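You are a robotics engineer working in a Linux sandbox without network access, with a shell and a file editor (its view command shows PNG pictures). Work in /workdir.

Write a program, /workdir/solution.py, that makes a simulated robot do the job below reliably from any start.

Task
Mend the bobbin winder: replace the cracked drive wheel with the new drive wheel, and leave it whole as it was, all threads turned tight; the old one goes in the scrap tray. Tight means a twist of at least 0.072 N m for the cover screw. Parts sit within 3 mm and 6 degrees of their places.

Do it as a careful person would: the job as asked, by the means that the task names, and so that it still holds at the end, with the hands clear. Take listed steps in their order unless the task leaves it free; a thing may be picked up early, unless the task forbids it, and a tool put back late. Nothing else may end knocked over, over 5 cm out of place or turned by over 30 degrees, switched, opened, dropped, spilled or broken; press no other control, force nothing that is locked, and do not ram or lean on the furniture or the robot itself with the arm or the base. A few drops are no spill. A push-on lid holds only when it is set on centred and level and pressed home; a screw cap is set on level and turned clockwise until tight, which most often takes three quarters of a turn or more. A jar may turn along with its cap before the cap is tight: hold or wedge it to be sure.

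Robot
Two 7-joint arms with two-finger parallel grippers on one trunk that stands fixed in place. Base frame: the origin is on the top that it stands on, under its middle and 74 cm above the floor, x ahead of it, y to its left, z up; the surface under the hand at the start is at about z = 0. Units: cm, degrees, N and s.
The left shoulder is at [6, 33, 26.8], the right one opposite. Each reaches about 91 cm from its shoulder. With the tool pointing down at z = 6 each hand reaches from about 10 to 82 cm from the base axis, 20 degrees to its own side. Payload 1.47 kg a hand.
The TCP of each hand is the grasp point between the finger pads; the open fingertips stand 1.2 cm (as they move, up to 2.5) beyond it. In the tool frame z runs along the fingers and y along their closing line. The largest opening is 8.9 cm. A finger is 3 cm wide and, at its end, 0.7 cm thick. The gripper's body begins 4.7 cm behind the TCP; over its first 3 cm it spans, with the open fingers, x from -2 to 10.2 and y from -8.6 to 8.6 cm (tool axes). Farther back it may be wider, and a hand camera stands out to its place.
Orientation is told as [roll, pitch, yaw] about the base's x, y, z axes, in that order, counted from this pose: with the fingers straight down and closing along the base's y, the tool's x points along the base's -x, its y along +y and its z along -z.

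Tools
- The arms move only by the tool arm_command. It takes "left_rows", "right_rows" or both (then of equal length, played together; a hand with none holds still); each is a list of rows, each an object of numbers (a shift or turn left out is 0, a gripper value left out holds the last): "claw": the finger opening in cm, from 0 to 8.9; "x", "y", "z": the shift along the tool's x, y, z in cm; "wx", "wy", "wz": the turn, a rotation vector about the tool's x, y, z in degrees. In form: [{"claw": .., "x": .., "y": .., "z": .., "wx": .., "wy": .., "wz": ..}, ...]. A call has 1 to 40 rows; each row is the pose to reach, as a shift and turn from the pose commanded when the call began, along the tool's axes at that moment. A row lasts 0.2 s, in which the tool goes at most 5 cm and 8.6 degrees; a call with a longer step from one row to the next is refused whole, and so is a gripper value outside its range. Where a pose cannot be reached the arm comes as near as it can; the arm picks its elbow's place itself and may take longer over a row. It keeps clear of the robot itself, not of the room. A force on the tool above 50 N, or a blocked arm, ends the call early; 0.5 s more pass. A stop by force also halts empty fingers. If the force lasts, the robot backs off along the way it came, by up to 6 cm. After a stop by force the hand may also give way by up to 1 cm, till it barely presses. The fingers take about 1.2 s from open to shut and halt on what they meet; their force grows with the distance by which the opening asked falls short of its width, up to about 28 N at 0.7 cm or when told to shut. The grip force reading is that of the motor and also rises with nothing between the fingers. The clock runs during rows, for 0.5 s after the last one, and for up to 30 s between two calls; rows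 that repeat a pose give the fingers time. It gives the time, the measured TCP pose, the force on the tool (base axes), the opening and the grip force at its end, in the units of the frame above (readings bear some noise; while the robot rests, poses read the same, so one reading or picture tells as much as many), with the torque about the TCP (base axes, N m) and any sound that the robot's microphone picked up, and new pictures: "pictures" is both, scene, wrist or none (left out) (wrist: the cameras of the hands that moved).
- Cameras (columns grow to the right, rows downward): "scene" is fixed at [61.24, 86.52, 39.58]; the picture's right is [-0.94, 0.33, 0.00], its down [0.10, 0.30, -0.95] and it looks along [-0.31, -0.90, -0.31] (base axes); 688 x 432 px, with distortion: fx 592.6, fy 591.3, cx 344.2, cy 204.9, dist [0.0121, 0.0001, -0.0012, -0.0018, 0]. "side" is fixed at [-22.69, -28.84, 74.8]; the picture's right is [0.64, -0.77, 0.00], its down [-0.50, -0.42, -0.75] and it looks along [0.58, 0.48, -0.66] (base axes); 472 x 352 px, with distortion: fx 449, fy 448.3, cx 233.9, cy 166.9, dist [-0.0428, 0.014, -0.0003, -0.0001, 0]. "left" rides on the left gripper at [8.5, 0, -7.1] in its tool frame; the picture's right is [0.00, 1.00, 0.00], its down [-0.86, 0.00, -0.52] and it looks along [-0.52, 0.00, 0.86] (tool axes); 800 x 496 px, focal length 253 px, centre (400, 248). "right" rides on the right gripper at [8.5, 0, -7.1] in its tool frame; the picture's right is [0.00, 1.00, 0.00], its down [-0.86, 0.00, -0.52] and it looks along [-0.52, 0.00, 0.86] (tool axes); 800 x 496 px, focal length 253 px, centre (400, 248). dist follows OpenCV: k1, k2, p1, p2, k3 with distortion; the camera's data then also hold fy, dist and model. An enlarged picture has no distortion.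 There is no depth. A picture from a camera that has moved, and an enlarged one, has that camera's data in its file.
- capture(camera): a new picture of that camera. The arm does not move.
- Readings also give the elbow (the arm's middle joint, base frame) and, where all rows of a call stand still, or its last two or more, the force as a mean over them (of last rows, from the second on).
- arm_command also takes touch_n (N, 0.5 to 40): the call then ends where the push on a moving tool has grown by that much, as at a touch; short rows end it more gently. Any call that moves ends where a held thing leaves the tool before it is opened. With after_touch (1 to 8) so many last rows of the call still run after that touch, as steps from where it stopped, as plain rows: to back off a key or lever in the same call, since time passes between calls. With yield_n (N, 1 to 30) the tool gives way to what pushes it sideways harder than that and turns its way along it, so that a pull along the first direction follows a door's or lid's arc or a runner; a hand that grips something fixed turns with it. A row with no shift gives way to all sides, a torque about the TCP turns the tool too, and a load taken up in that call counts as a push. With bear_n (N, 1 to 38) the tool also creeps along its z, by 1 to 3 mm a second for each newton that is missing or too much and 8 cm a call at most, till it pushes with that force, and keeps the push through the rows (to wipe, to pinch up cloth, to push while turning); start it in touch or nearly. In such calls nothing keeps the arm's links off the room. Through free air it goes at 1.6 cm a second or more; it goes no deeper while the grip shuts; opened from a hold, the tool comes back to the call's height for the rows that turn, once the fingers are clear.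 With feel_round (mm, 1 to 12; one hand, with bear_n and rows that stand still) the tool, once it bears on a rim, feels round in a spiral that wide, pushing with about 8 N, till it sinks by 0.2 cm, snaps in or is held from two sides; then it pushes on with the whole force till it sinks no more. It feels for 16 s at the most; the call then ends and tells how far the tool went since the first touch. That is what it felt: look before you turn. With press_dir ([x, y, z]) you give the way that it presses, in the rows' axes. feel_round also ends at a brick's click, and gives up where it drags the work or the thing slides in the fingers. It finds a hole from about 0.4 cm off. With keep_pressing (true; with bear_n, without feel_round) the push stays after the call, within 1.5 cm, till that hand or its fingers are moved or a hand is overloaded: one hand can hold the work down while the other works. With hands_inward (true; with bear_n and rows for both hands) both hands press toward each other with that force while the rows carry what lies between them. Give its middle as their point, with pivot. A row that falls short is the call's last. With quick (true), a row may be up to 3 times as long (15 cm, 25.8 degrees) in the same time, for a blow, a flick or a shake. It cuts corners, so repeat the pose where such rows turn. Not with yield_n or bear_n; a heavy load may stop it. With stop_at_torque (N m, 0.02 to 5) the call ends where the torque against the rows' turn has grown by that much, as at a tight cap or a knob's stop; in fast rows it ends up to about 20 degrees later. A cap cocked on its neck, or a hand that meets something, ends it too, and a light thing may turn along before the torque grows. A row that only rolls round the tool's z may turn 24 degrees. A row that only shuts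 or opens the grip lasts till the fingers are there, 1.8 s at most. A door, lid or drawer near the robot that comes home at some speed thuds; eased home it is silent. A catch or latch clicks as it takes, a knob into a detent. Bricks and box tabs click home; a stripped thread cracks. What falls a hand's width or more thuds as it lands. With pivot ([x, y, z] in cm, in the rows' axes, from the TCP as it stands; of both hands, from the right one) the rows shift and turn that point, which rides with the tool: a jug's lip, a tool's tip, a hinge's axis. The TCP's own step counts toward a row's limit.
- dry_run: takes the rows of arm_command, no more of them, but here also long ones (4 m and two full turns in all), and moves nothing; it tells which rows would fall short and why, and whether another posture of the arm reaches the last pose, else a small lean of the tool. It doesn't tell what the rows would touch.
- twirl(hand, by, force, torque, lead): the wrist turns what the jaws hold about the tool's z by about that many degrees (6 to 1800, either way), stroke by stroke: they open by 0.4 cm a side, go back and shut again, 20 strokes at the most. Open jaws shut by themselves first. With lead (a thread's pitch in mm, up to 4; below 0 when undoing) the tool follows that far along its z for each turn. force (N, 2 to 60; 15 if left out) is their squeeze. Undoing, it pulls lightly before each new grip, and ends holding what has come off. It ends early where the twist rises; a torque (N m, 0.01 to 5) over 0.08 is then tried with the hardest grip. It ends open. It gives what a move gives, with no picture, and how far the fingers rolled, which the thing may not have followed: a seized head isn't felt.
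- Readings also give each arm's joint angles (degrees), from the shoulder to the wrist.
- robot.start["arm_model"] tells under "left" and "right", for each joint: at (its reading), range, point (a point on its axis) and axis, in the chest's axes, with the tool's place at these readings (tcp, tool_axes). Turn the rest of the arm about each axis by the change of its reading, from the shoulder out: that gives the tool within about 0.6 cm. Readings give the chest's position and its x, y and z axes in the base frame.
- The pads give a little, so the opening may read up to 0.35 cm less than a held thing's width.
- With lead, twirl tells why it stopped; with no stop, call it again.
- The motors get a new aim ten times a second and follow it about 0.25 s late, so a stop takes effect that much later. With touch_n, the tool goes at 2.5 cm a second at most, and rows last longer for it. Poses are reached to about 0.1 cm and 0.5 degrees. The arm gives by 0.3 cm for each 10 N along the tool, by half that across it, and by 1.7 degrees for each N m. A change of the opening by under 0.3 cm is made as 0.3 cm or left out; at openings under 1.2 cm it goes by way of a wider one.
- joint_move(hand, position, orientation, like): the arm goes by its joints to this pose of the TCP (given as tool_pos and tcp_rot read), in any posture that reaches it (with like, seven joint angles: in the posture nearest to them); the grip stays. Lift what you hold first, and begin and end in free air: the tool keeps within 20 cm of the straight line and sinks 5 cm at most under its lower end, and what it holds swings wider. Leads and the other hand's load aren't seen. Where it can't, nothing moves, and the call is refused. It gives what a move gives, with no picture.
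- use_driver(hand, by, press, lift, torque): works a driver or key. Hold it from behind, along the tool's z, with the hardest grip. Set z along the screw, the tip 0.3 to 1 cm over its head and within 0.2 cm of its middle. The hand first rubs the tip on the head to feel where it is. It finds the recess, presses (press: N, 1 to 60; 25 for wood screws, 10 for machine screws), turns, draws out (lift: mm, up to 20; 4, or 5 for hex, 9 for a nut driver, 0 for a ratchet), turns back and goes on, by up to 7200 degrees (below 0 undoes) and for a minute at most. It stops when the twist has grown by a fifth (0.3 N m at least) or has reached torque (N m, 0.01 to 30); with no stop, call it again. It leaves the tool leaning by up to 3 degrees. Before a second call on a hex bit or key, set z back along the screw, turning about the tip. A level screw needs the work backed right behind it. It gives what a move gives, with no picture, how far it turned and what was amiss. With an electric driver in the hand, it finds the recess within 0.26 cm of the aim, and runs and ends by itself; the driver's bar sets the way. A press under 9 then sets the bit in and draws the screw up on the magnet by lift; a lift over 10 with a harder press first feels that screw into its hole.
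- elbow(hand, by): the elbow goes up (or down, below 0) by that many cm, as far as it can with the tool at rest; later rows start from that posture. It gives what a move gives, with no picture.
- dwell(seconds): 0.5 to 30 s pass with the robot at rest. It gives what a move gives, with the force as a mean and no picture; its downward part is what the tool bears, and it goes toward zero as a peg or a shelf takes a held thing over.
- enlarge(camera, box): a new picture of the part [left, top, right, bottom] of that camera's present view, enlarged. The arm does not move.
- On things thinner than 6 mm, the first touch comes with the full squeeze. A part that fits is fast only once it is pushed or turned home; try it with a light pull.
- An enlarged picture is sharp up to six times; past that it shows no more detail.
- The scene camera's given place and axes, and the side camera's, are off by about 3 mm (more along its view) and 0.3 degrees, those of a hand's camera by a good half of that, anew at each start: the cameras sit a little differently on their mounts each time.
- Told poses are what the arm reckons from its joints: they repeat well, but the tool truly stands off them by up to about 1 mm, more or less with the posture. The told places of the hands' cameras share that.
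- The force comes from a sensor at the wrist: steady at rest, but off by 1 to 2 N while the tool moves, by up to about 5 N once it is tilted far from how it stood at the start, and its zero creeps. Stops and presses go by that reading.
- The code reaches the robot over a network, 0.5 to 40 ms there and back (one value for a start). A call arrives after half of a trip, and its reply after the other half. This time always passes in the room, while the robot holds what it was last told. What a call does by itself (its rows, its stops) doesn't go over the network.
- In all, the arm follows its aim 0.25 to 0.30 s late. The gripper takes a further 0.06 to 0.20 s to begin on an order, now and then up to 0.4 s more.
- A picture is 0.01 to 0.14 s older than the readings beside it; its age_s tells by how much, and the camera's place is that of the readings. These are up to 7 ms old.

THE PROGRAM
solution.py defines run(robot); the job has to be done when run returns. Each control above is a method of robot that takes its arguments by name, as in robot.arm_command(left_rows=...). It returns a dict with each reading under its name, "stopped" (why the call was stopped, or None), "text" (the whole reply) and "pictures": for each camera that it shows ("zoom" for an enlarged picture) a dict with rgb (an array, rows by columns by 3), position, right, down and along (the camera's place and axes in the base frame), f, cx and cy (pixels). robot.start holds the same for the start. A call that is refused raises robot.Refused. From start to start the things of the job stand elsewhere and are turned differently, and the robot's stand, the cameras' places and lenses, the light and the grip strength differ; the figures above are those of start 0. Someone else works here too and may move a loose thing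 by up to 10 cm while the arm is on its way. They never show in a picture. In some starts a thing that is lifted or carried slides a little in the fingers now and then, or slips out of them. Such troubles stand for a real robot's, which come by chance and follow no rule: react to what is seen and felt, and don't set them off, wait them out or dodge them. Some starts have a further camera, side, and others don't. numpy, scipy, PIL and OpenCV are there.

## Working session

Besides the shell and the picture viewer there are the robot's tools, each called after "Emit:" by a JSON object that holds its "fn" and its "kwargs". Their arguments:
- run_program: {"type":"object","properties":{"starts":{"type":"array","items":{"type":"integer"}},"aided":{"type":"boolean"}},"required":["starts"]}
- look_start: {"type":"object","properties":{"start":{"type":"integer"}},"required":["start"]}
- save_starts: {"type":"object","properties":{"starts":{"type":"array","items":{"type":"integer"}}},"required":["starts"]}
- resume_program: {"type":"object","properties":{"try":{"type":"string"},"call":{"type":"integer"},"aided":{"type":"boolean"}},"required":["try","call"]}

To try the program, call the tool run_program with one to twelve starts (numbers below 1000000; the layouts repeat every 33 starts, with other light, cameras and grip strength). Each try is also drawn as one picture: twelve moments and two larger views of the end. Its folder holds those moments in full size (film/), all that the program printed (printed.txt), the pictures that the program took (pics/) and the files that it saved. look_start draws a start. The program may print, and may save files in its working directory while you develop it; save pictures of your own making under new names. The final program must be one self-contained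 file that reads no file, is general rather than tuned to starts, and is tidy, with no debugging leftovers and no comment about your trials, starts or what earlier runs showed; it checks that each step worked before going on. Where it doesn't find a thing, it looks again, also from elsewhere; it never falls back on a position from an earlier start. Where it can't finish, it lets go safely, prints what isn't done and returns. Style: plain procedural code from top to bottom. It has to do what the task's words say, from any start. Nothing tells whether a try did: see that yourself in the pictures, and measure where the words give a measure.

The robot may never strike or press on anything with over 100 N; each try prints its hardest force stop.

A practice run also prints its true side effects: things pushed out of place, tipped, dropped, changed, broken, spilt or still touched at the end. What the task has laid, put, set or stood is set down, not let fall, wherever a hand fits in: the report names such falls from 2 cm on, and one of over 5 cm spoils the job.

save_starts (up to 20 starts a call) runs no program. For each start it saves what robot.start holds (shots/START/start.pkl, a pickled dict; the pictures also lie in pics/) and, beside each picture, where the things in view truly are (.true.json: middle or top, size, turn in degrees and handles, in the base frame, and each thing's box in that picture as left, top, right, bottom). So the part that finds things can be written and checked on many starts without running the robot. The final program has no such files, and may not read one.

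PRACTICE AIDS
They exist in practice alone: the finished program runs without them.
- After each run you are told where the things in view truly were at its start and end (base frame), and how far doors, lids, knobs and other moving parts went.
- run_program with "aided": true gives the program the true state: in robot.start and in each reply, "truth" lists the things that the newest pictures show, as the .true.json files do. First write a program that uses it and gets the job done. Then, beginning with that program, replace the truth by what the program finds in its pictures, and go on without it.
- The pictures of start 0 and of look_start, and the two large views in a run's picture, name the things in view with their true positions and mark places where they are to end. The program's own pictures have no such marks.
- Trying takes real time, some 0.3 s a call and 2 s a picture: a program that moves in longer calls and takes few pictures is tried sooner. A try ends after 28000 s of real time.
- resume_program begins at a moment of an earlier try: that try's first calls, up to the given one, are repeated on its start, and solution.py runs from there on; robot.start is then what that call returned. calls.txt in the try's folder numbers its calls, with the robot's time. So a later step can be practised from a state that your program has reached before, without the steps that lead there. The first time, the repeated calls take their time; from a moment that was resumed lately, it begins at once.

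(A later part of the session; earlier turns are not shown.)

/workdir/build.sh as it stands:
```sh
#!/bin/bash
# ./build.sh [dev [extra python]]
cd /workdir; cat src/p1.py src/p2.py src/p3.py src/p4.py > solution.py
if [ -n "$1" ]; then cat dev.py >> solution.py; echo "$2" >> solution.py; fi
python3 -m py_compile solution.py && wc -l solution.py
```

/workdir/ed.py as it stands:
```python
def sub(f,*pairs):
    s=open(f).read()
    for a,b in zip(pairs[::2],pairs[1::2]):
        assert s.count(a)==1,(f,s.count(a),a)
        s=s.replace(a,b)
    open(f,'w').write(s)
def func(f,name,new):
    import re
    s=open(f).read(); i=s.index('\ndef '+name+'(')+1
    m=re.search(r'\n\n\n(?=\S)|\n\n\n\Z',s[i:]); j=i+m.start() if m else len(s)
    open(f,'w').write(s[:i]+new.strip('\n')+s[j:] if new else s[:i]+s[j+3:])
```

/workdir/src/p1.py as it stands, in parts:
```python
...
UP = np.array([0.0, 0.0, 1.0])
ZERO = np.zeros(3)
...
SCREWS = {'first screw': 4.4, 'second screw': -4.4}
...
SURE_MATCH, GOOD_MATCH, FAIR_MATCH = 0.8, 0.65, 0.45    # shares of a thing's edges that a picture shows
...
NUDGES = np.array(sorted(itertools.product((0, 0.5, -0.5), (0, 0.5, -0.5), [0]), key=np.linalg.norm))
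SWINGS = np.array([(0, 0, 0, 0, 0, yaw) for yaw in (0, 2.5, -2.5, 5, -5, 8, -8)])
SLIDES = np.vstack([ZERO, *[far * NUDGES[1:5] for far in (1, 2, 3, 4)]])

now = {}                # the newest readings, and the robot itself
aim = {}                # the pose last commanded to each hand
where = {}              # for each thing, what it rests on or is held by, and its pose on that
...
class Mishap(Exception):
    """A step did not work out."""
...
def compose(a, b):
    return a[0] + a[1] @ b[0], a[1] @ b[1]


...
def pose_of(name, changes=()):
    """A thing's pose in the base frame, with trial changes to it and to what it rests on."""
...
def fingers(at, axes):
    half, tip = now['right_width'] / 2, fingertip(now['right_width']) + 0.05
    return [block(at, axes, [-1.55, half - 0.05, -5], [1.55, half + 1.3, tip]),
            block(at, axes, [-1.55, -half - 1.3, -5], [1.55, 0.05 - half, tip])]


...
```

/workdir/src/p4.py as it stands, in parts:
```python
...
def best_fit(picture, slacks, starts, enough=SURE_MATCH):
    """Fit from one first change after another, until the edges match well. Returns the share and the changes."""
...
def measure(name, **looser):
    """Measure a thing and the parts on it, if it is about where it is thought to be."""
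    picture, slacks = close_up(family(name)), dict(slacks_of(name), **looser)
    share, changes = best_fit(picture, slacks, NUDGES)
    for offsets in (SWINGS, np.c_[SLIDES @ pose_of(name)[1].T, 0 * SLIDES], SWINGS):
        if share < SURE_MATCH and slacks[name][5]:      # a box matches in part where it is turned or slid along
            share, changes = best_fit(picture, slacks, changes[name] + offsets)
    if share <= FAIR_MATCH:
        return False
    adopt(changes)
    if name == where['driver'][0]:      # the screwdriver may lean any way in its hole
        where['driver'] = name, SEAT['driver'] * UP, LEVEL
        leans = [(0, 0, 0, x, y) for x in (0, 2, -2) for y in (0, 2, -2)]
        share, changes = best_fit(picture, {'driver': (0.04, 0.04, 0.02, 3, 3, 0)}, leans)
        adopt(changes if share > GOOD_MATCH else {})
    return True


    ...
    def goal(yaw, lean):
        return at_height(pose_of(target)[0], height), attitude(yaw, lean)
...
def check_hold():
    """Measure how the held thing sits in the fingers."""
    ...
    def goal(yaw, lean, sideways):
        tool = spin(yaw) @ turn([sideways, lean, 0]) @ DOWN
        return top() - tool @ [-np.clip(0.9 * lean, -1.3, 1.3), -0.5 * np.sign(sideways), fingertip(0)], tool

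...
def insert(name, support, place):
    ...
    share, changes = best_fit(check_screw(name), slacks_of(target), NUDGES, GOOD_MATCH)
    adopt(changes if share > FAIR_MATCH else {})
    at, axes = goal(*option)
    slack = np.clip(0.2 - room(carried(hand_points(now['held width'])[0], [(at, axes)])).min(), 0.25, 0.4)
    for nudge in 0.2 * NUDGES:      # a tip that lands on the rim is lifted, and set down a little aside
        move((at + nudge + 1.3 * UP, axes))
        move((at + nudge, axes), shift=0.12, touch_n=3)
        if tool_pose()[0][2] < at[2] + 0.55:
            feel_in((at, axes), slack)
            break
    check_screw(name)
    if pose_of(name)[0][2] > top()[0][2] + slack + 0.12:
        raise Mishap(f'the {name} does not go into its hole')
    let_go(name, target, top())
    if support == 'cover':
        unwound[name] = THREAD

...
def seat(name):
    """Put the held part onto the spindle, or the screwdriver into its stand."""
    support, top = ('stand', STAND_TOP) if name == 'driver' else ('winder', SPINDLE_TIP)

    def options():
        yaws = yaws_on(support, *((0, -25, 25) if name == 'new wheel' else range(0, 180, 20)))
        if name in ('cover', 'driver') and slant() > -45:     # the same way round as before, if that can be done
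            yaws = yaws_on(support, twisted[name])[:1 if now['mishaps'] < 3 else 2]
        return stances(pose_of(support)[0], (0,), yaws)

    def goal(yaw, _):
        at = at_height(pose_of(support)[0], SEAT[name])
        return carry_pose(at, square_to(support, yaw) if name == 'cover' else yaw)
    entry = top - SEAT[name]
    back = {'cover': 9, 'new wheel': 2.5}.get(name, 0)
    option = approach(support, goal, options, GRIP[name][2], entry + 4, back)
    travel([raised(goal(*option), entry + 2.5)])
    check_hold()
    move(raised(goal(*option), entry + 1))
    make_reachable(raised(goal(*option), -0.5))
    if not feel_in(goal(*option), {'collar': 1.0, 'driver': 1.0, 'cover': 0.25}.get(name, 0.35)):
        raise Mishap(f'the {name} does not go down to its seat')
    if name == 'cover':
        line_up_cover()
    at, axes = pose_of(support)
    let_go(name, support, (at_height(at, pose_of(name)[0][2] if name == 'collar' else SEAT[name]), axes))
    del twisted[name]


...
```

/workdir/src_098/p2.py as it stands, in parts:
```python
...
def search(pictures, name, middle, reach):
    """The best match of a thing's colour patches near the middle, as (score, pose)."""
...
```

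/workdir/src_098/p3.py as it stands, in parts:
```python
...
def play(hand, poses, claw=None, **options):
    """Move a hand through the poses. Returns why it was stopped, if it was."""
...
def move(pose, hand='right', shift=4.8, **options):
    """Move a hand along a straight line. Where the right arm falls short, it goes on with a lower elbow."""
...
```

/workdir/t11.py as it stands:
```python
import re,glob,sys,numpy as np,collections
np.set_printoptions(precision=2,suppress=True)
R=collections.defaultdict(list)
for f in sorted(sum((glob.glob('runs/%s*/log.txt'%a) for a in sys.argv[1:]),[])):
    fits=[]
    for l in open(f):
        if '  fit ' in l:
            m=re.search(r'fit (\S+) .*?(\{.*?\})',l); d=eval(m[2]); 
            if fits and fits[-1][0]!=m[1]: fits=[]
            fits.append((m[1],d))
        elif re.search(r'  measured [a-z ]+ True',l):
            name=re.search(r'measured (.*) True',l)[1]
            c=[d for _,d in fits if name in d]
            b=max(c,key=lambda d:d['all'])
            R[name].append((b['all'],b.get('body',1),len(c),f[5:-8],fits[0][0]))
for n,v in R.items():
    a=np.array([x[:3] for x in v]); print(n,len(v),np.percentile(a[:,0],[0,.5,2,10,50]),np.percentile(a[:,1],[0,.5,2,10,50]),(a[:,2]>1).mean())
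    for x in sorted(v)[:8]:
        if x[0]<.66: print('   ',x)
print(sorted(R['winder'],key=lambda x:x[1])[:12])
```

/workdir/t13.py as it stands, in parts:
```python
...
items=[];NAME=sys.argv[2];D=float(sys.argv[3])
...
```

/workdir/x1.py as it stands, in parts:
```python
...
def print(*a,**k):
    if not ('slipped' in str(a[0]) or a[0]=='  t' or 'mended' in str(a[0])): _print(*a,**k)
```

```bash
cd /workdir && python3 - <<'EOF'
from ed import *
sub('src/p1.py', """SLIDES = np.vstack([ZERO, *[far * NUDGES[1:5] for far in (1, 2, 3, 4)]])
""", """SLIDES = np.array(sorted(itertools.product(*[np.linspace(-1.8, 1.8, 7)] * 2, *[[0]] * 4), key=np.linalg.norm))
""")
sub('src/p4.py', """    for offsets in (SWINGS, np.c_[SLIDES @ pose_of(name)[1].T, 0 * SLIDES], SWINGS):
        if share < SURE_MATCH and slacks[name][5]:      # a box matches in part where it is turned or slid along
            share, changes = best_fit(picture, slacks, changes[name] + offsets)
""", """    if slacks[name][5]:     # a box matches in part even where it is turned, or slid along its edges
        if share < SURE_MATCH:
            share, changes = best_fit(picture, slacks, changes[name] + SWINGS)
        if share < GOOD_MATCH:
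            starts = [slide + swing for swing in SWINGS[[0, 3, 4]] for slide in SLIDES]
            share, changes = best_fit(picture, slacks, [changes[name], *starts], GOOD_MATCH)
            share, changes = best_fit(picture, slacks, changes[name] + SWINGS)
""")
EOF
time python3 t13.py 100 stand 1.6; python3 - <<'EOF'
import re,glob,collections,numpy as np
C=collections.defaultdict(list)
for f in sorted(glob.glob('/workdir/runs/09[347]_*/log.txt')+glob.glob('/workdir/runs/102_*/log.txt')):
    cur=None
    for l in open(f):
        if 'STEP' in l or 'END' in l:
            if cur: C[cur].append(('TOUCH' in last or 'feel' in last,float(re.search(r"'held', array\(\[(.*?)\]",last)[1].split(',')[2])))
            cur=l.split('STEP ')[1].split(' seat')[0] if ' seat' in l else None
        elif "'held'" in l and ('touch_n' in l or 'feel' in l): last=l
for k,v in C.items(): v=np.array(v); print(k,len(v),v[:,0].sum(),np.percentile(v[:,1],[0,5,50,95,100]))
EOF
```

```text
100 right 98 wrong 1 refused 1 cpu [ 2.7   7.15 18.6 ]
093_start163/039_stand 10 -1.0 True 0.16 1.3 0.87 17 2.9
new wheel 47 47.0 [5.8   5.813 5.89  5.95  5.96 ]
cover 47 47.0 [5.4   5.432 5.54  5.607 5.63 ]
driver 47 44.0 [0.35  0.43  0.51  0.567 0.58 ]
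collar 47 47.0 [8.28 8.52 8.62 8.67 8.94]
bobbin 47 47.0 [9.28  9.333 9.39  9.464 9.66 ]
real	3m40.997s
user	7m0.950s
sys	0m0.193s
```

```bash
cd /workdir && python3 - <<'EOF'
from ed import *
func('src/p4.py','feel_in','''
def feel_in(name, goal, slack):
    """Lower the held thing to within the slack of where this pose of the tool brings it. Returns whether it got there.

    A part that stops a little short is looked at, as it may have slid in the fingers. Where it has caught,
    the hand feels round for the way on.
    """
    def gap():
        return pose_of(name)[0][2] - height
    height = compose(goal, where[name][1:])[0][2]
    for _ in range(3):
        touched = move((aim['right'][0] - (gap() + 0.3) * UP, goal[1]), shift=0.2, touch_n=4)
        if name in SCREWS and not touched:
            raise Mishap(f'the {name} has nothing to stand on')
        if name not in SCREWS and slack < gap() < slack + 1:
            check_hold()
        if gap() > slack:
            play('right', [aim['right']] * 4, bear_n=9, feel_round=3, press_dir=(-goal[1][2]).tolist())
        if gap() < slack:
            return True
    return False
''')
sub('src/p4.py','feel_in((at, axes), slack)','feel_in(name, (at, axes), slack)','feel_in(goal(*option), {','feel_in(name, goal(*option), {')
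EOF
python3 - <<'EOF'
import re,glob,collections
for f in sorted(glob.glob('/workdir/runs/0[789]*/log.txt')):
    n=9
    for l in open(f):
        if '> insert' in l: n=0; sup=l.split()[6]; sl=int(l.split()[-1])
        elif 'SCREW' in l:
            n+=1
            if n==2 and (sl<0 or not('TOUCH' in last or 'feel' in last)): print(f[14:-8],sup,sl,'TOUCH' in last or 'feel' in last, re.search(r"F \[.*?\]",last)[0], re.search(r"'held', array\(\[(.*?)\]",last)[1].split(',')[2])
        elif "'held'" in l: last=l
EOF
```

```text
076_start108 stand -78 True F [-0.1, -0.1, 0.1]    5.97
076_start108 stand -78 True F [1.1, 2.0, 7.7]    5.52
076_start108 stand -78 True F [-0.2, 0.1, 0.1]    7.13
076_start108 stand -78 True F [-0.3, 0.1, 0.2]    6.61
076_start108 stand -79 True F [-0.1, -0.2, 0.8]    4.72
076_start109 stand -78 True F [-0.4, 2.9, 2.0]    4.79
076_start114 stand -78 True F [0.0, 0.0, 1.5]    4.91
076_start119 stand -78 True F [-0.7, 0.5, -0.4]    4.79
076_start124 stand -78 True F [-0.2, 0.3, 1.5]    4.88
076_start125 stand -78 True F [0.5, 0.2, 0.7]    4.88
078_start108 stand -78 True F [-0.4, 0.1, 0.2]    7.32
078_start108 stand -78 True F [0.0, -0.4, 0.8]    5.19
078_start114 stand -78 True F [-0.4, -0.3, 0.3]    5.55
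078_start114 stand -78 True F [-0.5, -0.2, 0.1]    5.65
078_start114 stand -78 True F [-1.3, 0.2, 1.4]    4.9 
078_start137 stand -78 True F [-0.4, -0.9, 0.9]    4.93
079_start105 cover -78 True F [0.7, 0.0, 1.6]    9.32
079_start108 cover -78 True F [1.0, 0.3, 0.2]    9.32
079_start114 cover -78 True F [-0.4, 0.1, 1.2]    9.32
079_start115 stand -78 True F [-2.3, -1.8, 1.0]    4.96
079_start120 cover -78 True F [-0.1, 0.0, -0.1]    9.52
079_start122 cover -78 True F [-0.1, -0.1, 0.3]    9.31
079_start125 cover -78 True F [0.2, -0.1, 0.6]    9.24
079_start136 stand -78 True F [-0.2, -1.1, 1.3]    5.02
088_start143 stand -78 True F [-1.5, -1.9, -0.1]    4.93
088_start146 cover -78 True F [3.7, -0.6, 0.0]   9.15
090_start251 collar -3 True F [1.0, 0.3, 0.3]   1.56
090_start251 cover -78 True F [1.3, 1.3, 2.1]   9.19
090_start251 cover -7 True F [3.5, 0.9, 7.3]   9.28
```

```bash
cd /workdir && ./build.sh dev "" && awk 'length>120' src/*.py
```

```text
2129 solution.py
```

Emit:
{"fn": "run_program", "kwargs": {"starts": [231,240,241,242,243,245,247,248,249,252,253,254]}}

```text
start 231: the program ran to its end; ended at 766 s after 567 calls; force stops 0; side effects: none; picture: runs/103_start231/film.png
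truly, at the start (base frame, cm): bobbin winder middle [18.6, 1.2, 5.5], turned -88.0 degrees; new drive wheel middle [41.3, 9.1, 1.1], turned -4.0 degrees; wheel cover middle [18.5, 4.2, 6.9], turned -88.0 degrees; bobbin middle [18.5, 4.2, 10.0], turned -88.0 degrees; cover screw middle [18.4, 8.6, 8.0], turned -88.0 degrees; bobbin collar middle [18.5, 4.2, 9.0], turned -88.0 degrees; scrap top [35.8, 27.7, 0.4], turned -109.0 degrees; cross screwdriver middle [34.1, -24.1, 7.8], turned -90.0 degrees; leaflet middle [56.7, 11.9, 13.3], turned -93.0 degrees; scrap tray middle [35.8, 27.7, 1.1], turned -109.0 degrees
truly, at the end (base frame, cm): bobbin winder middle [18.6, 1.2, 5.5], turned -89.0 degrees; new drive wheel middle [18.5, 4.2, 6.9], turned 23.0 degrees; wheel cover middle [18.6, 4.2, 6.9], turned -89.0 degrees; bobbin middle [18.5, 4.2, 10.0], turned -96.0 degrees; cover screw middle [18.5, 8.6, 8.0], turned 13.0 degrees; cover screw middle [18.7, -0.2, 8.0], turned 4.0 degrees; bobbin collar middle [18.6, 4.2, 9.0], turned 108.0 degrees; cracked drive wheel middle [35.8, 27.6, 1.5], turned -96.0 degrees; scrap top [35.8, 27.7, 0.4], turned -109.0 degrees; cross screwdriver middle [33.8, -24.0, 7.8], turned -90.0 degrees; scrap tray middle [35.8, 27.7, 1.1], turned -109.0 degrees; leaflet middle [56.7, 11.9, 13.3], turned -93.0 degrees
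The bobbin winder is mended.
t 765.8 cpu 64

start 240: the program ran to its end; ended at 808 s after 584 calls; force stops 0; side effects: none; picture: runs/103_start240/film.png
truly, at the start (base frame, cm): bobbin winder middle [20.2, -21.0, 5.5], turned -74.0 degrees; new drive wheel middle [32.8, -12.4, 1.1], turned 27.0 degrees; wheel cover middle [19.3, -18.1, 6.9], turned -74.0 degrees; bobbin middle [19.3, -18.1, 10.0], turned -74.0 degrees; cover screw middle [18.1, -13.9, 8.0], turned -74.0 degrees; cover screw middle [20.5, -22.3, 8.0], turned -74.0 degrees; bobbin collar middle [19.3, -18.1, 9.0], turned -74.0 degrees; scrap top [28.2, 1.5, 0.4], turned 137.0 degrees; leaflet middle [57.4, -1.3, 13.3], turned -49.0 degrees; cross screwdriver middle [52.0, -28.2, 7.8], turned -45.0 degrees; scrap tray middle [28.2, 1.5, 1.1], turned 137.0 degrees
truly, at the end (base frame, cm): bobbin winder middle [20.1, -21.0, 5.5], turned -74.0 degrees; new drive wheel middle [19.3, -18.2, 6.9], turned 68.0 degrees; wheel cover middle [19.2, -18.1, 6.9], turned -74.0 degrees; bobbin middle [19.3, -18.2, 10.0], turned -65.0 degrees; cover screw middle [18.0, -13.9, 8.0], turned -25.0 degrees; cover screw middle [20.5, -22.4, 8.0], turned 5.0 degrees; bobbin collar middle [19.3, -18.1, 9.0], turned 65.0 degrees; cracked drive wheel middle [28.1, 1.5, 1.5], turned -95.0 degrees; scrap top [28.2, 1.6, 0.4], turned 137.0 degrees; scrap tray middle [28.2, 1.6, 1.1], turned 137.0 degrees; cross screwdriver middle [51.9, -28.3, 7.8], turned -45.0 degrees; leaflet middle [57.4, -1.3, 13.3], turned -49.0 degrees
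The bobbin winder is mended.
t 808.0 cpu 104

start 241: the program ran to its end; ended at 808 s after 615 calls; force stops 0; side effects: none; picture: runs/103_start241/film.png
truly, at the start (base frame, cm): bobbin winder middle [17.1, -19.7, 5.5], turned -49.0 degrees; new drive wheel middle [42.1, -38.2, 1.1], turned -156.0 degrees; wheel cover middle [15.1, -17.5, 6.9], turned -49.0 degrees; bobbin middle [15.1, -17.5, 10.0], turned -49.0 degrees; cover screw middle [12.2, -14.2, 8.0], turned -49.0 degrees; cover screw middle [18.0, -20.8, 8.0], turned -49.0 degrees; bobbin collar middle [15.1, -17.5, 9.0], turned -49.0 degrees; scrap top [24.1, -5.8, 0.4], turned -30.0 degrees; leaflet middle [50.7, 2.9, 13.3], turned -59.0 degrees; cross screwdriver middle [54.9, -30.6, 7.8], turned -40.0 degrees; scrap tray middle [24.1, -5.8, 1.1], turned -30.0 degrees
truly, at the end (base frame, cm): bobbin winder middle [17.1, -19.7, 5.5], turned -49.0 degrees; new drive wheel middle [15.2, -17.5, 6.9], turned -50.0 degrees; wheel cover middle [15.2, -17.5, 6.9], turned -50.0 degrees; bobbin middle [15.2, -17.5, 10.0], turned -57.0 degrees; cover screw middle [12.3, -14.2, 8.0], turned -69.0 degrees; cover screw middle [18.1, -20.8, 8.0], turned 16.0 degrees; bobbin collar middle [15.2, -17.5, 9.0], turned 69.0 degrees; cracked drive wheel middle [24.3, -5.9, 1.5], turned -96.0 degrees; scrap top [24.1, -5.7, 0.4], turned -30.0 degrees; scrap tray middle [24.1, -5.7, 1.1], turned -30.0 degrees; leaflet middle [50.7, 2.9, 13.3], turned -59.0 degrees; cross screwdriver middle [54.6, -30.7, 7.8], turned -34.0 degrees
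The bobbin winder is mended.
t 807.6 cpu 44

start 242: the program ran to its end; ended at 743 s after 576 calls; force stops 0; side effects: none; picture: runs/103_start242/film.png
truly, at the start (base frame, cm): bobbin winder middle [37.0, -19.7, 5.5], turned -36.0 degrees; new drive wheel middle [47.0, -39.3, 1.1], turned 64.0 degrees; wheel cover middle [34.6, -18.0, 6.9], turned -36.0 degrees; bobbin middle [34.6, -18.0, 10.0], turned -36.0 degrees; cover screw middle [31.0, -15.4, 8.0], turned -36.0 degrees; cover screw middle [38.2, -20.6, 8.0], turned -36.0 degrees; bobbin collar middle [34.6, -18.0, 9.0], turned -36.0 degrees; scrap top [19.2, -4.5, 0.4], turned -66.0 degrees; leaflet middle [48.9, -2.3, 13.3], turned -34.0 degrees; cross screwdriver middle [53.9, -29.1, 7.8], turned -40.0 degrees; scrap tray middle [19.2, -4.5, 1.1], turned -66.0 degrees
truly, at the end (base frame, cm): bobbin winder middle [37.0, -19.7, 5.5], turned -36.0 degrees; new drive wheel middle [34.5, -18.0, 6.9], turned 74.0 degrees; wheel cover middle [34.5, -17.9, 6.9], turned -36.0 degrees; bobbin middle [34.5, -18.0, 10.0], turned -31.0 degrees; cover screw middle [30.9, -15.4, 8.0], turned 20.0 degrees; cover screw middle [38.1, -20.6, 8.0], turned 20.0 degrees; bobbin collar middle [34.5, -18.0, 9.0], turned -8.0 degrees; cracked drive wheel middle [19.2, -4.5, 1.5], turned 37.0 degrees; scrap top [19.1, -4.5, 0.4], turned -66.0 degrees; cross screwdriver middle [53.8, -29.0, 7.8], turned -36.0 degrees; leaflet middle [48.9, -2.3, 13.3], turned -34.0 degrees; scrap tray middle [19.1, -4.5, 1.1], turned -66.0 degrees
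The bobbin winder is mended.
t 743.2 cpu 42

start 243: the program ran to its end; ended at 790 s after 589 calls; force stops 0; side effects: none; picture: runs/103_start243/film.png
truly, at the start (base frame, cm): bobbin winder middle [32.9, -13.7, 5.5], turned -4.0 degrees; new drive wheel middle [40.5, -38.9, 1.1], turned -108.0 degrees; wheel cover middle [29.9, -13.4, 6.9], turned -4.0 degrees; bobbin middle [29.9, -13.4, 10.0], turned -4.0 degrees; cover screw middle [25.5, -13.1, 8.0], turned -4.0 degrees; cover screw middle [34.3, -13.8, 8.0], turned -4.0 degrees; bobbin collar middle [29.9, -13.4, 9.0], turned -4.0 degrees; scrap top [16.5, -2.0, 0.4], turned -27.0 degrees; leaflet middle [52.5, 9.0, 13.3], turned -30.0 degrees; cross screwdriver middle [52.3, -24.5, 7.8], turned -38.0 degrees; scrap tray middle [16.5, -2.0, 1.1], turned -27.0 degrees
truly, at the end (base frame, cm): bobbin winder middle [32.7, -13.8, 5.5], turned -5.0 degrees; new drive wheel middle [29.8, -13.6, 6.9], turned -101.0 degrees; wheel cover middle [29.7, -13.6, 6.9], turned -6.0 degrees; bobbin middle [29.8, -13.6, 10.0], turned -3.0 degrees; cover screw middle [25.4, -13.3, 8.0], turned 18.0 degrees; cover screw middle [34.1, -14.0, 8.0], turned 28.0 degrees; bobbin collar middle [29.7, -13.6, 9.0], turned 53.0 degrees; cracked drive wheel middle [16.6, -1.9, 1.5], turned 35.0 degrees; scrap top [16.5, -1.9, 0.4], turned -27.0 degrees; cross screwdriver middle [52.3, -24.3, 7.8], turned -26.0 degrees; scrap tray middle [16.5, -1.9, 1.1], turned -27.0 degrees; leaflet middle [52.5, 9.0, 13.3], turned -30.0 degrees
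Trying again: the fingers did not close on the new wheel.
  t 359.1 step 8
The bobbin winder is mended.
t 790.0 cpu 64

start 245: the program ran to its end; ended at 790 s after 563 calls; force stops 0; side effects: none; picture: runs/103_start245/film.png
truly, at the start (base frame, cm): bobbin winder middle [23.5, -8.6, 5.5], turned -2.0 degrees; new drive wheel middle [26.7, -28.1, 1.1], turned -121.0 degrees; wheel cover middle [20.5, -8.5, 6.9], turned -2.0 degrees; bobbin middle [20.5, -8.5, 10.0], turned -2.0 degrees; cover screw middle [16.1, -8.3, 8.0], turned -2.0 degrees; cover screw middle [24.9, -8.7, 8.0], turned -2.0 degrees; bobbin collar middle [20.5, -8.5, 9.0], turned -2.0 degrees; scrap top [11.4, 14.0, 0.4], turned -82.0 degrees; cross screwdriver middle [42.5, -24.9, 7.8], turned -46.0 degrees; leaflet middle [44.6, 3.1, 13.3], turned -47.0 degrees; scrap tray middle [11.4, 14.0, 1.1], turned -82.0 degrees
truly, at the end (base frame, cm): bobbin winder middle [23.6, -8.6, 5.5], turned -2.0 degrees; new drive wheel middle [20.6, -8.5, 6.9], turned -119.0 degrees; wheel cover middle [20.5, -8.5, 6.9], turned -2.0 degrees; bobbin middle [20.5, -8.5, 10.0], turned -13.0 degrees; cover screw middle [16.2, -8.3, 8.0], turned 93.0 degrees; cover screw middle [25.0, -8.7, 8.0], turned 83.0 degrees; bobbin collar middle [20.6, -8.5, 9.0], turned 28.0 degrees; cracked drive wheel middle [11.3, 14.1, 1.5], turned 56.0 degrees; scrap top [11.4, 14.1, 0.4], turned -82.0 degrees; cross screwdriver middle [42.5, -24.9, 7.8], turned -38.0 degrees; leaflet middle [44.6, 3.1, 13.3], turned -47.0 degrees; scrap tray middle [11.4, 14.1, 1.1], turned -82.0 degrees
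The bobbin winder is mended.
t 790.3 cpu 171

start 247: the program ran to its end; ended at 731 s after 569 calls; force stops 0; side effects: none; picture: runs/103_start247/film.png
truly, at the start (base frame, cm): bobbin winder middle [20.0, -18.9, 5.5], turned -92.0 degrees; new drive wheel middle [35.0, -32.3, 1.1], turned 44.0 degrees; wheel cover middle [20.1, -15.9, 6.9], turned -92.0 degrees; bobbin middle [20.1, -15.9, 10.0], turned -92.0 degrees; cover screw middle [20.3, -11.5, 8.0], turned -92.0 degrees; cover screw middle [19.9, -20.3, 8.0], turned -92.0 degrees; bobbin collar middle [20.1, -15.9, 9.0], turned -92.0 degrees; scrap top [26.7, 8.9, 0.4], turned -70.0 degrees; cross screwdriver middle [50.2, -32.8, 7.8], turned -51.0 degrees; leaflet middle [54.6, -9.0, 13.3], turned -42.0 degrees; scrap tray middle [26.7, 8.9, 1.1], turned -70.0 degrees
truly, at the end (base frame, cm): bobbin winder middle [20.0, -18.9, 5.5], turned -92.0 degrees; new drive wheel middle [20.1, -15.9, 6.9], turned 107.0 degrees; wheel cover middle [20.1, -16.0, 6.9], turned -93.0 degrees; bobbin middle [20.1, -15.9, 10.0], turned -85.0 degrees; cover screw middle [20.3, -11.5, 8.0], turned -14.0 degrees; cover screw middle [20.0, -20.3, 8.0], turned -42.0 degrees; bobbin collar middle [20.1, -15.9, 9.0], turned 65.0 degrees; cracked drive wheel middle [27.0, 8.9, 1.5], turned -96.0 degrees; scrap top [26.7, 8.9, 0.4], turned -70.0 degrees; scrap tray middle [26.7, 8.9, 1.1], turned -70.0 degrees; cross screwdriver middle [50.1, -32.7, 7.8], turned -50.0 degrees; leaflet middle [54.6, -9.0, 13.3], turned -42.0 degrees
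The bobbin winder is mended.
t 731.1 cpu 41

start 248: the program ran to its end; ended at 877 s after 615 calls; force stops 0; side effects: none; picture: runs/103_start248/film.png
truly, at the start (base frame, cm): bobbin winder middle [15.1, -19.0, 5.5], turned -25.0 degrees; new drive wheel middle [35.4, -14.0, 1.1], turned -37.0 degrees; wheel cover middle [12.4, -17.7, 6.9], turned -25.0 degrees; bobbin middle [12.4, -17.7, 10.0], turned -25.0 degrees; cover screw middle [8.4, -15.9, 8.0], turned -25.0 degrees; cover screw middle [16.4, -19.6, 8.0], turned -25.0 degrees; bobbin collar middle [12.4, -17.7, 9.0], turned -25.0 degrees; scrap top [21.1, 5.4, 0.4], turned 44.0 degrees; leaflet middle [48.8, 3.6, 13.3], turned -55.0 degrees; cross screwdriver middle [46.7, -30.5, 7.8], turned -51.0 degrees; scrap tray middle [21.1, 5.4, 1.1], turned 44.0 degrees
truly, at the end (base frame, cm): bobbin winder middle [15.1, -19.1, 5.5], turned -25.0 degrees; new drive wheel middle [12.4, -17.9, 6.9], turned 54.0 degrees; wheel cover middle [12.4, -17.9, 6.9], turned -26.0 degrees; bobbin middle [12.4, -17.9, 10.0], turned -30.0 degrees; cover screw middle [8.4, -16.0, 8.0], turned 50.0 degrees; cover screw middle [16.4, -19.7, 8.0], turned 62.0 degrees; bobbin collar middle [12.4, -17.8, 9.0], turned -123.0 degrees; cracked drive wheel middle [20.9, 5.5, 1.5], turned -75.0 degrees; scrap top [21.1, 5.4, 0.4], turned 44.0 degrees; scrap tray middle [21.1, 5.4, 1.1], turned 44.0 degrees; cross screwdriver middle [46.6, -30.7, 7.8], turned -56.0 degrees; leaflet middle [48.8, 3.6, 13.3], turned -55.0 degrees
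The bobbin winder is mended.
t 877.3 cpu 254

start 249: the program ran to its end; ended at 847 s after 647 calls; force stops 0; side effects: none; picture: runs/103_start249/film.png
truly, at the start (base frame, cm): bobbin winder middle [27.3, -23.9, 5.5], turned -105.0 degrees; new drive wheel middle [9.7, -16.5, 1.1], turned -28.0 degrees; wheel cover middle [28.1, -21.0, 6.9], turned -105.0 degrees; bobbin middle [28.1, -21.0, 10.0], turned -105.0 degrees; cover screw middle [29.3, -16.8, 8.0], turned -105.0 degrees; cover screw middle [26.9, -25.3, 8.0], turned -105.0 degrees; bobbin collar middle [28.1, -21.0, 9.0], turned -105.0 degrees; scrap top [20.9, -2.6, 0.4], turned 34.0 degrees; cross screwdriver middle [24.0, -46.9, 7.8], turned -89.0 degrees; leaflet middle [49.9, -17.9, 13.3], turned -90.0 degrees; scrap tray middle [20.9, -2.6, 1.1], turned 34.0 degrees
truly, at the end (base frame, cm): bobbin winder middle [27.3, -24.0, 5.5], turned -105.0 degrees; new drive wheel middle [28.1, -21.1, 6.9], turned -60.0 degrees; wheel cover middle [28.1, -21.1, 6.9], turned -107.0 degrees; bobbin middle [28.1, -21.1, 10.0], turned -91.0 degrees; cover screw middle [29.3, -16.9, 8.0], turned -33.0 degrees; cover screw middle [26.9, -25.3, 8.0], turned -22.0 degrees; bobbin collar middle [28.1, -21.1, 9.0], turned -3.0 degrees; cracked drive wheel middle [21.0, -2.7, 1.5], turned -97.0 degrees; scrap top [20.9, -2.6, 0.4], turned 34.0 degrees; leaflet middle [49.9, -17.9, 13.3], turned -90.0 degrees; cross screwdriver middle [24.0, -46.8, 7.8], turned -97.0 degrees; scrap tray middle [20.9, -2.6, 1.1], turned 34.0 degrees
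Trying again: the cover slipped out of the fingers.
  t 355.1 step 6
The bobbin winder is mended.
t 846.8 cpu 102

start 252: the program ran to its end; ended at 805 s after 599 calls; force stops 0; side effects: none; picture: runs/103_start252/film.png
truly, at the start (base frame, cm): bobbin winder middle [25.3, -22.8, 5.5], turned -128.0 degrees; new drive wheel middle [13.9, -39.6, 1.1], turned 129.0 degrees; wheel cover middle [27.1, -20.4, 6.9], turned -128.0 degrees; bobbin middle [27.1, -20.4, 10.0], turned -128.0 degrees; cover screw middle [29.8, -16.9, 8.0], turned -128.0 degrees; cover screw middle [24.4, -23.9, 8.0], turned -128.0 degrees; bobbin collar middle [27.1, -20.4, 9.0], turned -128.0 degrees; scrap top [20.7, 0.0, 0.4], turned -59.0 degrees; leaflet middle [50.2, -20.3, 13.3], turned -99.0 degrees; cross screwdriver middle [24.1, -46.7, 7.8], turned -91.0 degrees; scrap tray middle [20.7, 0.0, 1.1], turned -59.0 degrees
truly, at the end (base frame, cm): bobbin winder middle [25.2, -22.7, 5.5], turned -128.0 degrees; new drive wheel middle [27.1, -20.4, 6.9], turned -144.0 degrees; wheel cover middle [27.2, -20.4, 6.9], turned -128.0 degrees; bobbin middle [27.1, -20.4, 10.0], turned -113.0 degrees; cover screw middle [29.8, -16.9, 8.0], turned -35.0 degrees; cover screw middle [24.4, -23.8, 8.0], turned -28.0 degrees; bobbin collar middle [27.1, -20.4, 9.0], turned -5.0 degrees; cracked drive wheel middle [21.0, -0.1, 1.5], turned -96.0 degrees; scrap top [20.7, 0.0, 0.4], turned -59.0 degrees; leaflet middle [50.2, -20.3, 13.3], turned -99.0 degrees; cross screwdriver middle [24.0, -46.8, 7.8], turned -91.0 degrees; scrap tray middle [20.7, 0.0, 1.1], turned -59.0 degrees
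The bobbin winder is mended.
t 805.3 cpu 99

start 253: the program ran to its end; ended at 850 s after 610 calls; force stops 0; side effects: none; picture: runs/103_start253/film.png
truly, at the start (base frame, cm): bobbin winder middle [20.1, -17.4, 5.5], turned -63.0 degrees; wheel cover middle [18.7, -14.7, 6.9], turned -63.0 degrees; bobbin middle [18.7, -14.7, 10.0], turned -63.0 degrees; cover screw middle [16.7, -10.8, 8.0], turned -63.0 degrees; cover screw middle [20.7, -18.7, 8.0], turned -63.0 degrees; bobbin collar middle [18.7, -14.7, 9.0], turned -63.0 degrees; scrap top [18.8, 3.2, 0.4], turned -63.0 degrees; cross screwdriver middle [27.5, -44.7, 7.8], turned -84.0 degrees; leaflet middle [47.0, -10.6, 13.3], turned -103.0 degrees; scrap tray middle [18.8, 3.2, 1.1], turned -63.0 degrees
truly, at the end (base frame, cm): bobbin winder middle [20.0, -17.4, 5.5], turned -63.0 degrees; new drive wheel middle [18.7, -14.7, 6.9], turned -40.0 degrees; wheel cover middle [18.6, -14.7, 6.9], turned -63.0 degrees; bobbin middle [18.7, -14.7, 10.0], turned -82.0 degrees; cover screw middle [16.6, -10.8, 8.0], turned 12.0 degrees; cover screw middle [20.7, -18.6, 8.0], turned 24.0 degrees; bobbin collar middle [18.7, -14.7, 9.0], turned 20.0 degrees; cracked drive wheel middle [18.8, 3.3, 1.5], turned -77.0 degrees; scrap top [18.8, 3.2, 0.4], turned -63.0 degrees; scrap tray middle [18.8, 3.2, 1.1], turned -63.0 degrees; leaflet middle [47.0, -10.6, 13.3], turned -103.0 degrees; cross screwdriver middle [27.5, -44.9, 7.8], turned -78.0 degrees
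Trying again: the new wheel slipped out of the fingers.
  t 448.0 step 8
The bobbin winder is mended.
t 849.6 cpu 189

start 254: the program ran to its end; ended at 857 s after 601 calls; force stops 0; side effects: none; picture: runs/103_start254/film.png
truly, at the start (base frame, cm): bobbin winder middle [32.5, -20.4, 5.5], turned -15.0 degrees; new drive wheel middle [30.4, -39.7, 1.1], turned 95.0 degrees; wheel cover middle [29.6, -19.6, 6.9], turned -15.0 degrees; bobbin middle [29.6, -19.6, 10.0], turned -15.0 degrees; cover screw middle [25.3, -18.5, 8.0], turned -15.0 degrees; cover screw middle [33.8, -20.8, 8.0], turned -15.0 degrees; bobbin collar middle [29.6, -19.6, 9.0], turned -15.0 degrees; scrap top [15.1, -3.6, 0.4], turned -82.0 degrees; cross screwdriver middle [51.9, -35.7, 7.8], turned -46.0 degrees; leaflet middle [50.1, 0.1, 13.3], turned -50.0 degrees; scrap tray middle [15.1, -3.6, 1.1], turned -82.0 degrees
truly, at the end (base frame, cm): bobbin winder middle [32.1, -20.5, 5.5], turned -14.0 degrees; new drive wheel middle [29.2, -19.8, 6.9], turned 126.0 degrees; wheel cover middle [29.1, -19.6, 6.9], turned -14.0 degrees; bobbin middle [29.2, -19.8, 10.0], turned -9.0 degrees; cover screw middle [24.9, -18.7, 8.0], turned 64.0 degrees; cover screw middle [33.4, -20.8, 8.0], turned 55.0 degrees; bobbin collar middle [29.2, -19.8, 9.0], turned 44.0 degrees; cracked drive wheel middle [15.1, -3.7, 1.5], turned 35.0 degrees; scrap top [15.1, -3.6, 0.4], turned -82.0 degrees; cross screwdriver middle [52.1, -35.9, 7.8], turned -51.0 degrees; scrap tray middle [15.1, -3.6, 1.1], turned -82.0 degrees; leaflet middle [50.1, 0.1, 13.3], turned -50.0 degrees
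Trying again: the fingers do not get down round the cover.
  t 406.4 step 9
The bobbin winder is mended.
t 857.3 cpu 93
```

```bash
cd /workdir && cp -r src src_103; for s in 245 248 253 240; do echo "== $s"; grep "  fit " runs/103_start$s/log.txt | awk '{print $4}' | uniq -c | awk '$1>40' | tr '\n' ' '; echo; done; python3 t11.py 103 | cut -c1-200 | head -16; python3 - <<'EOF'
import re,glob
for f in sorted(glob.glob('/workdir/runs/103_*/log.txt')):
    out=[];cur=None
    for l in open(f):
        if 'STEP' in l:
            if cur is not None: out.append(max(cur))
            cur=[] if 'tighten' in l else None
        elif cur is not None and ' T ' in l: cur.append(float(l.split(' T ')[1].split()[0]))
    print(f[-11:-8],out,end='; ')
EOF
```

```text
== 245
    171 005_winder 
== 248
    171 005_winder     171 006_winder 
== 253
    171 005_winder 
== 240

winder 254 [0.52 0.6  0.68 0.82 0.89] [0.17 0.25 0.34 0.67 0.96] 0.0984251968503937
    (0.52, 0.5, 171, '103_start248', '005_winder')
    (0.59, 0.47, 171, '103_start248', '006_winder')
    (0.61, 0.38, 171, '103_start253', '005_winder')
    (0.63, 0.42, 171, '103_start245', '005_winder')
stand 78 [0.8  0.81 0.83 0.84 0.9 ] [1. 1. 1. 1. 1.] 0.038461538461538464
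new wheel 16 [0.95 0.95 0.95 0.96 0.98] [1. 1. 1. 1. 1.] 0.125
cover 13 [0.8  0.8  0.81 0.85 0.93] [1. 1. 1. 1. 1.] 0.07692307692307693
collar 14 [0.84 0.84 0.85 0.9  0.96] [1. 1. 1. 1. 1.] 0.0
bobbin 13 [0.87 0.87 0.87 0.87 0.9 ] [1. 1. 1. 1. 1.] 0.0
[(0.89, 0.17, 1, '103_start241', '014_winder'), (0.66, 0.25, 16, '103_start248', '046_winder'), (0.78, 0.26, 16, '103_start243', '048_winder'), (0.89, 0.33, 1, '103_start248', '015_winder'), (0.9, 0.3
231 [0.19, 0.15]; 240 [0.28, 0.39]; 241 [0.32, 0.17]; 242 [0.15, 0.35]; 243 [0.18, 0.26]; 245 [0.14, 0.33]; 247 [0.15, 0.29]; 248 [0.16, 0.37]; 249 [0.35, 0.33]; 252 [0.2, 0.25]; 253 [0.18, 0.36]; 254 [0.27, 0.24]; 
```

```bash
cd /workdir && for r in 103_start254 102_start237; do grep -v "  fit \|unreach\|elbow" runs/$r/log.txt | grep -B6 -A16 "MISHAP.*round the cover" | grep "measured\|RECOG\|MISHAP\|TOUCH\|STRAYS" | sed "s/array//g" | cut -c1-170; echo; done
```

```text
 402.9 #299   measured cover True [ 42.51 -49.73  -0.02] 140.0 [4.9, 4.9] []
 406.4 #304     r 5 {'touch_n': 5} [42.54, -49.72, 4.2] [-0.3, 0.2, 140.0] F [-0.2, 0.0, -0.2] T 0.01 w 7.97 el 55 J7 13  stopped in row 5 (right hand): TOUCH 
 406.4 #304 MISHAP <run_path>.Mishap: the fingers do not get down round the cover
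 413.9 #314   measured cover False [ 42.51 -49.73  -0.02] 140.0 [4.9, 4.9] []
 413.9 #315   STRAYS 037_wide cover 0 cpu 1.5
 441.5 #319   STRAYS 038_wide cover 3 [ 49.64 -45.18   0.  ] [ 32.24 -24.53   5.51] [37.45 -0.89  0.  ] cpu 1.8
 441.5 #320   RECOG 39 cover [ 49.64 -45.18   0.  ] True [ 49.37 -45.24   1.44] 0 [] cpu 10.3
 455.6 #324   measured cover True [ 49.35 -45.4   -0.03] 140.3 [4.9, 4.9] []

 395.3 #290   measured cover True [ 50.49 -42.56   0.01] 159.7 [4.9, 4.9] []
 398.8 #295     r 6 {'touch_n': 5} [50.59, -42.46, 4.45] [-0.2, 0.0, 159.9] F [-0.5, -0.8, 2.5] T 0.02 w 8.03 el 54 J7 4  stopped in row 5 (right hand): TOUCH 
 398.8 #295 MISHAP <run_path>.Mishap: the fingers do not get down round the cover
 406.0 #305   measured cover False [ 50.49 -42.56   0.01] 159.7 [4.9, 4.9] []
 406.0 #306   STRAYS 036_wide cover 1 [ 50.8  -35.66   0.  ] cpu 1.6
 406.0 #307   RECOG 37 cover [ 50.8  -35.66   0.  ] True [ 51.36 -36.35   1.45] 0 [] cpu 11.4
 406.0 #308   measured cover True [ 51.36 -36.35   0.01] 159.9 [4.9, 4.9] []
 426.2 #313   measured cover True [ 51.35 -36.38   0.02] 160.0 [4.9, 4.9] []
```

```bash
cd /workdir && grep -l -i "crack\b\|cracks\|a crack" runs/09*/log.txt runs/10*/log.txt | head; grep -oh "heard:[^']*" runs/10[23]*/log.txt | sed 's/[0-9.]\+/N/g' | sort | uniq -c | sort -rn | head -8 | cut -c1-160; ./build.sh && diff solution_098.py solution.py | grep '^>' | cut -c3-; awk 'length>120' solution.py; python3 -m pyflakes solution.py 2>&1 | head -3; cp solution.py solution_104.py
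```

```text
     24 heard: pop
     23 heard: snap
      1 heard: thud
1989 solution.py
SWINGS = np.array([(0, 0, 0, 0, 0, yaw) for yaw in (0, 2.5, -2.5, 5, -5, 8, -8)])
SLIDES = np.array(sorted(itertools.product(*[np.linspace(-1.8, 1.8, 7)] * 2, *[[0]] * 4), key=np.linalg.norm))
    if slacks[name][5]:     # a box matches in part even where it is turned, or slid along its edges
        if share < SURE_MATCH:
            share, changes = best_fit(picture, slacks, changes[name] + SWINGS)
        if share < GOOD_MATCH:
            starts = [slide + swing for swing in SWINGS[[0, 3, 4]] for slide in SLIDES]
            share, changes = best_fit(picture, slacks, [changes[name], *starts], GOOD_MATCH)
            share, changes = best_fit(picture, slacks, changes[name] + SWINGS)
def feel_in(name, goal, slack):
    """Lower the held thing to within the slack of where this pose of the tool brings it. Returns whether it got there.

    A part that stops a little short is looked at, as it may have slid in the fingers. Where it has caught,
    the hand feels round for the way on.
    """
    def gap():
        return pose_of(name)[0][2] - height
    height = compose(goal, where[name][1:])[0][2]
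        touched = move((aim['right'][0] - (gap() + 0.3) * UP, goal[1]), shift=0.2, touch_n=4)
        if name in SCREWS and not touched:
            raise Mishap(f'the {name} has nothing to stand on')
        if name not in SCREWS and slack < gap() < slack + 1:
            check_hold()
        if gap() > slack:
        if gap() < slack:
            return True
    return False
            feel_in(name, (at, axes), slack)
    """Turn the held cover on its seat until it is square with the winder's body, so its holes are over the posts."""
    slacks = {'winder': (0.2, 0.2, 0.1, 0.5, 0.5, 15), 'body': FIXED, 'cover': (0.1, 0.05, 0.03, 0.3, 0.7, 0.5)}
        attach('winder', 'table', (at_height(pose_of('cover')[0], 0), pose_of('winder')[1]))
        picture = close_up(['cover'])
        changes, shares = max((fit([picture], slacks, swing) for swing in SWINGS),
                              key=lambda hit: max(hit[1]['body'], GOOD_MATCH))
        attach('winder', 'table', (pose_of('winder')[0], spin(winder_yaw)))
        if shares['all'] > FAIR_MATCH and abs(swing) < 0.4 + 0.1 * count:
    if not feel_in(name, goal(*option), {'collar': 1.0, 'driver': 1.0, 'cover': 0.25}.get(name, 0.35)):
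    at, axes = pose_of(support)
    let_go(name, support, (at_height(at, pose_of(name)[0][2] if name == 'collar' else SEAT[name]), axes))
python3.13: No module named pyflakes
```

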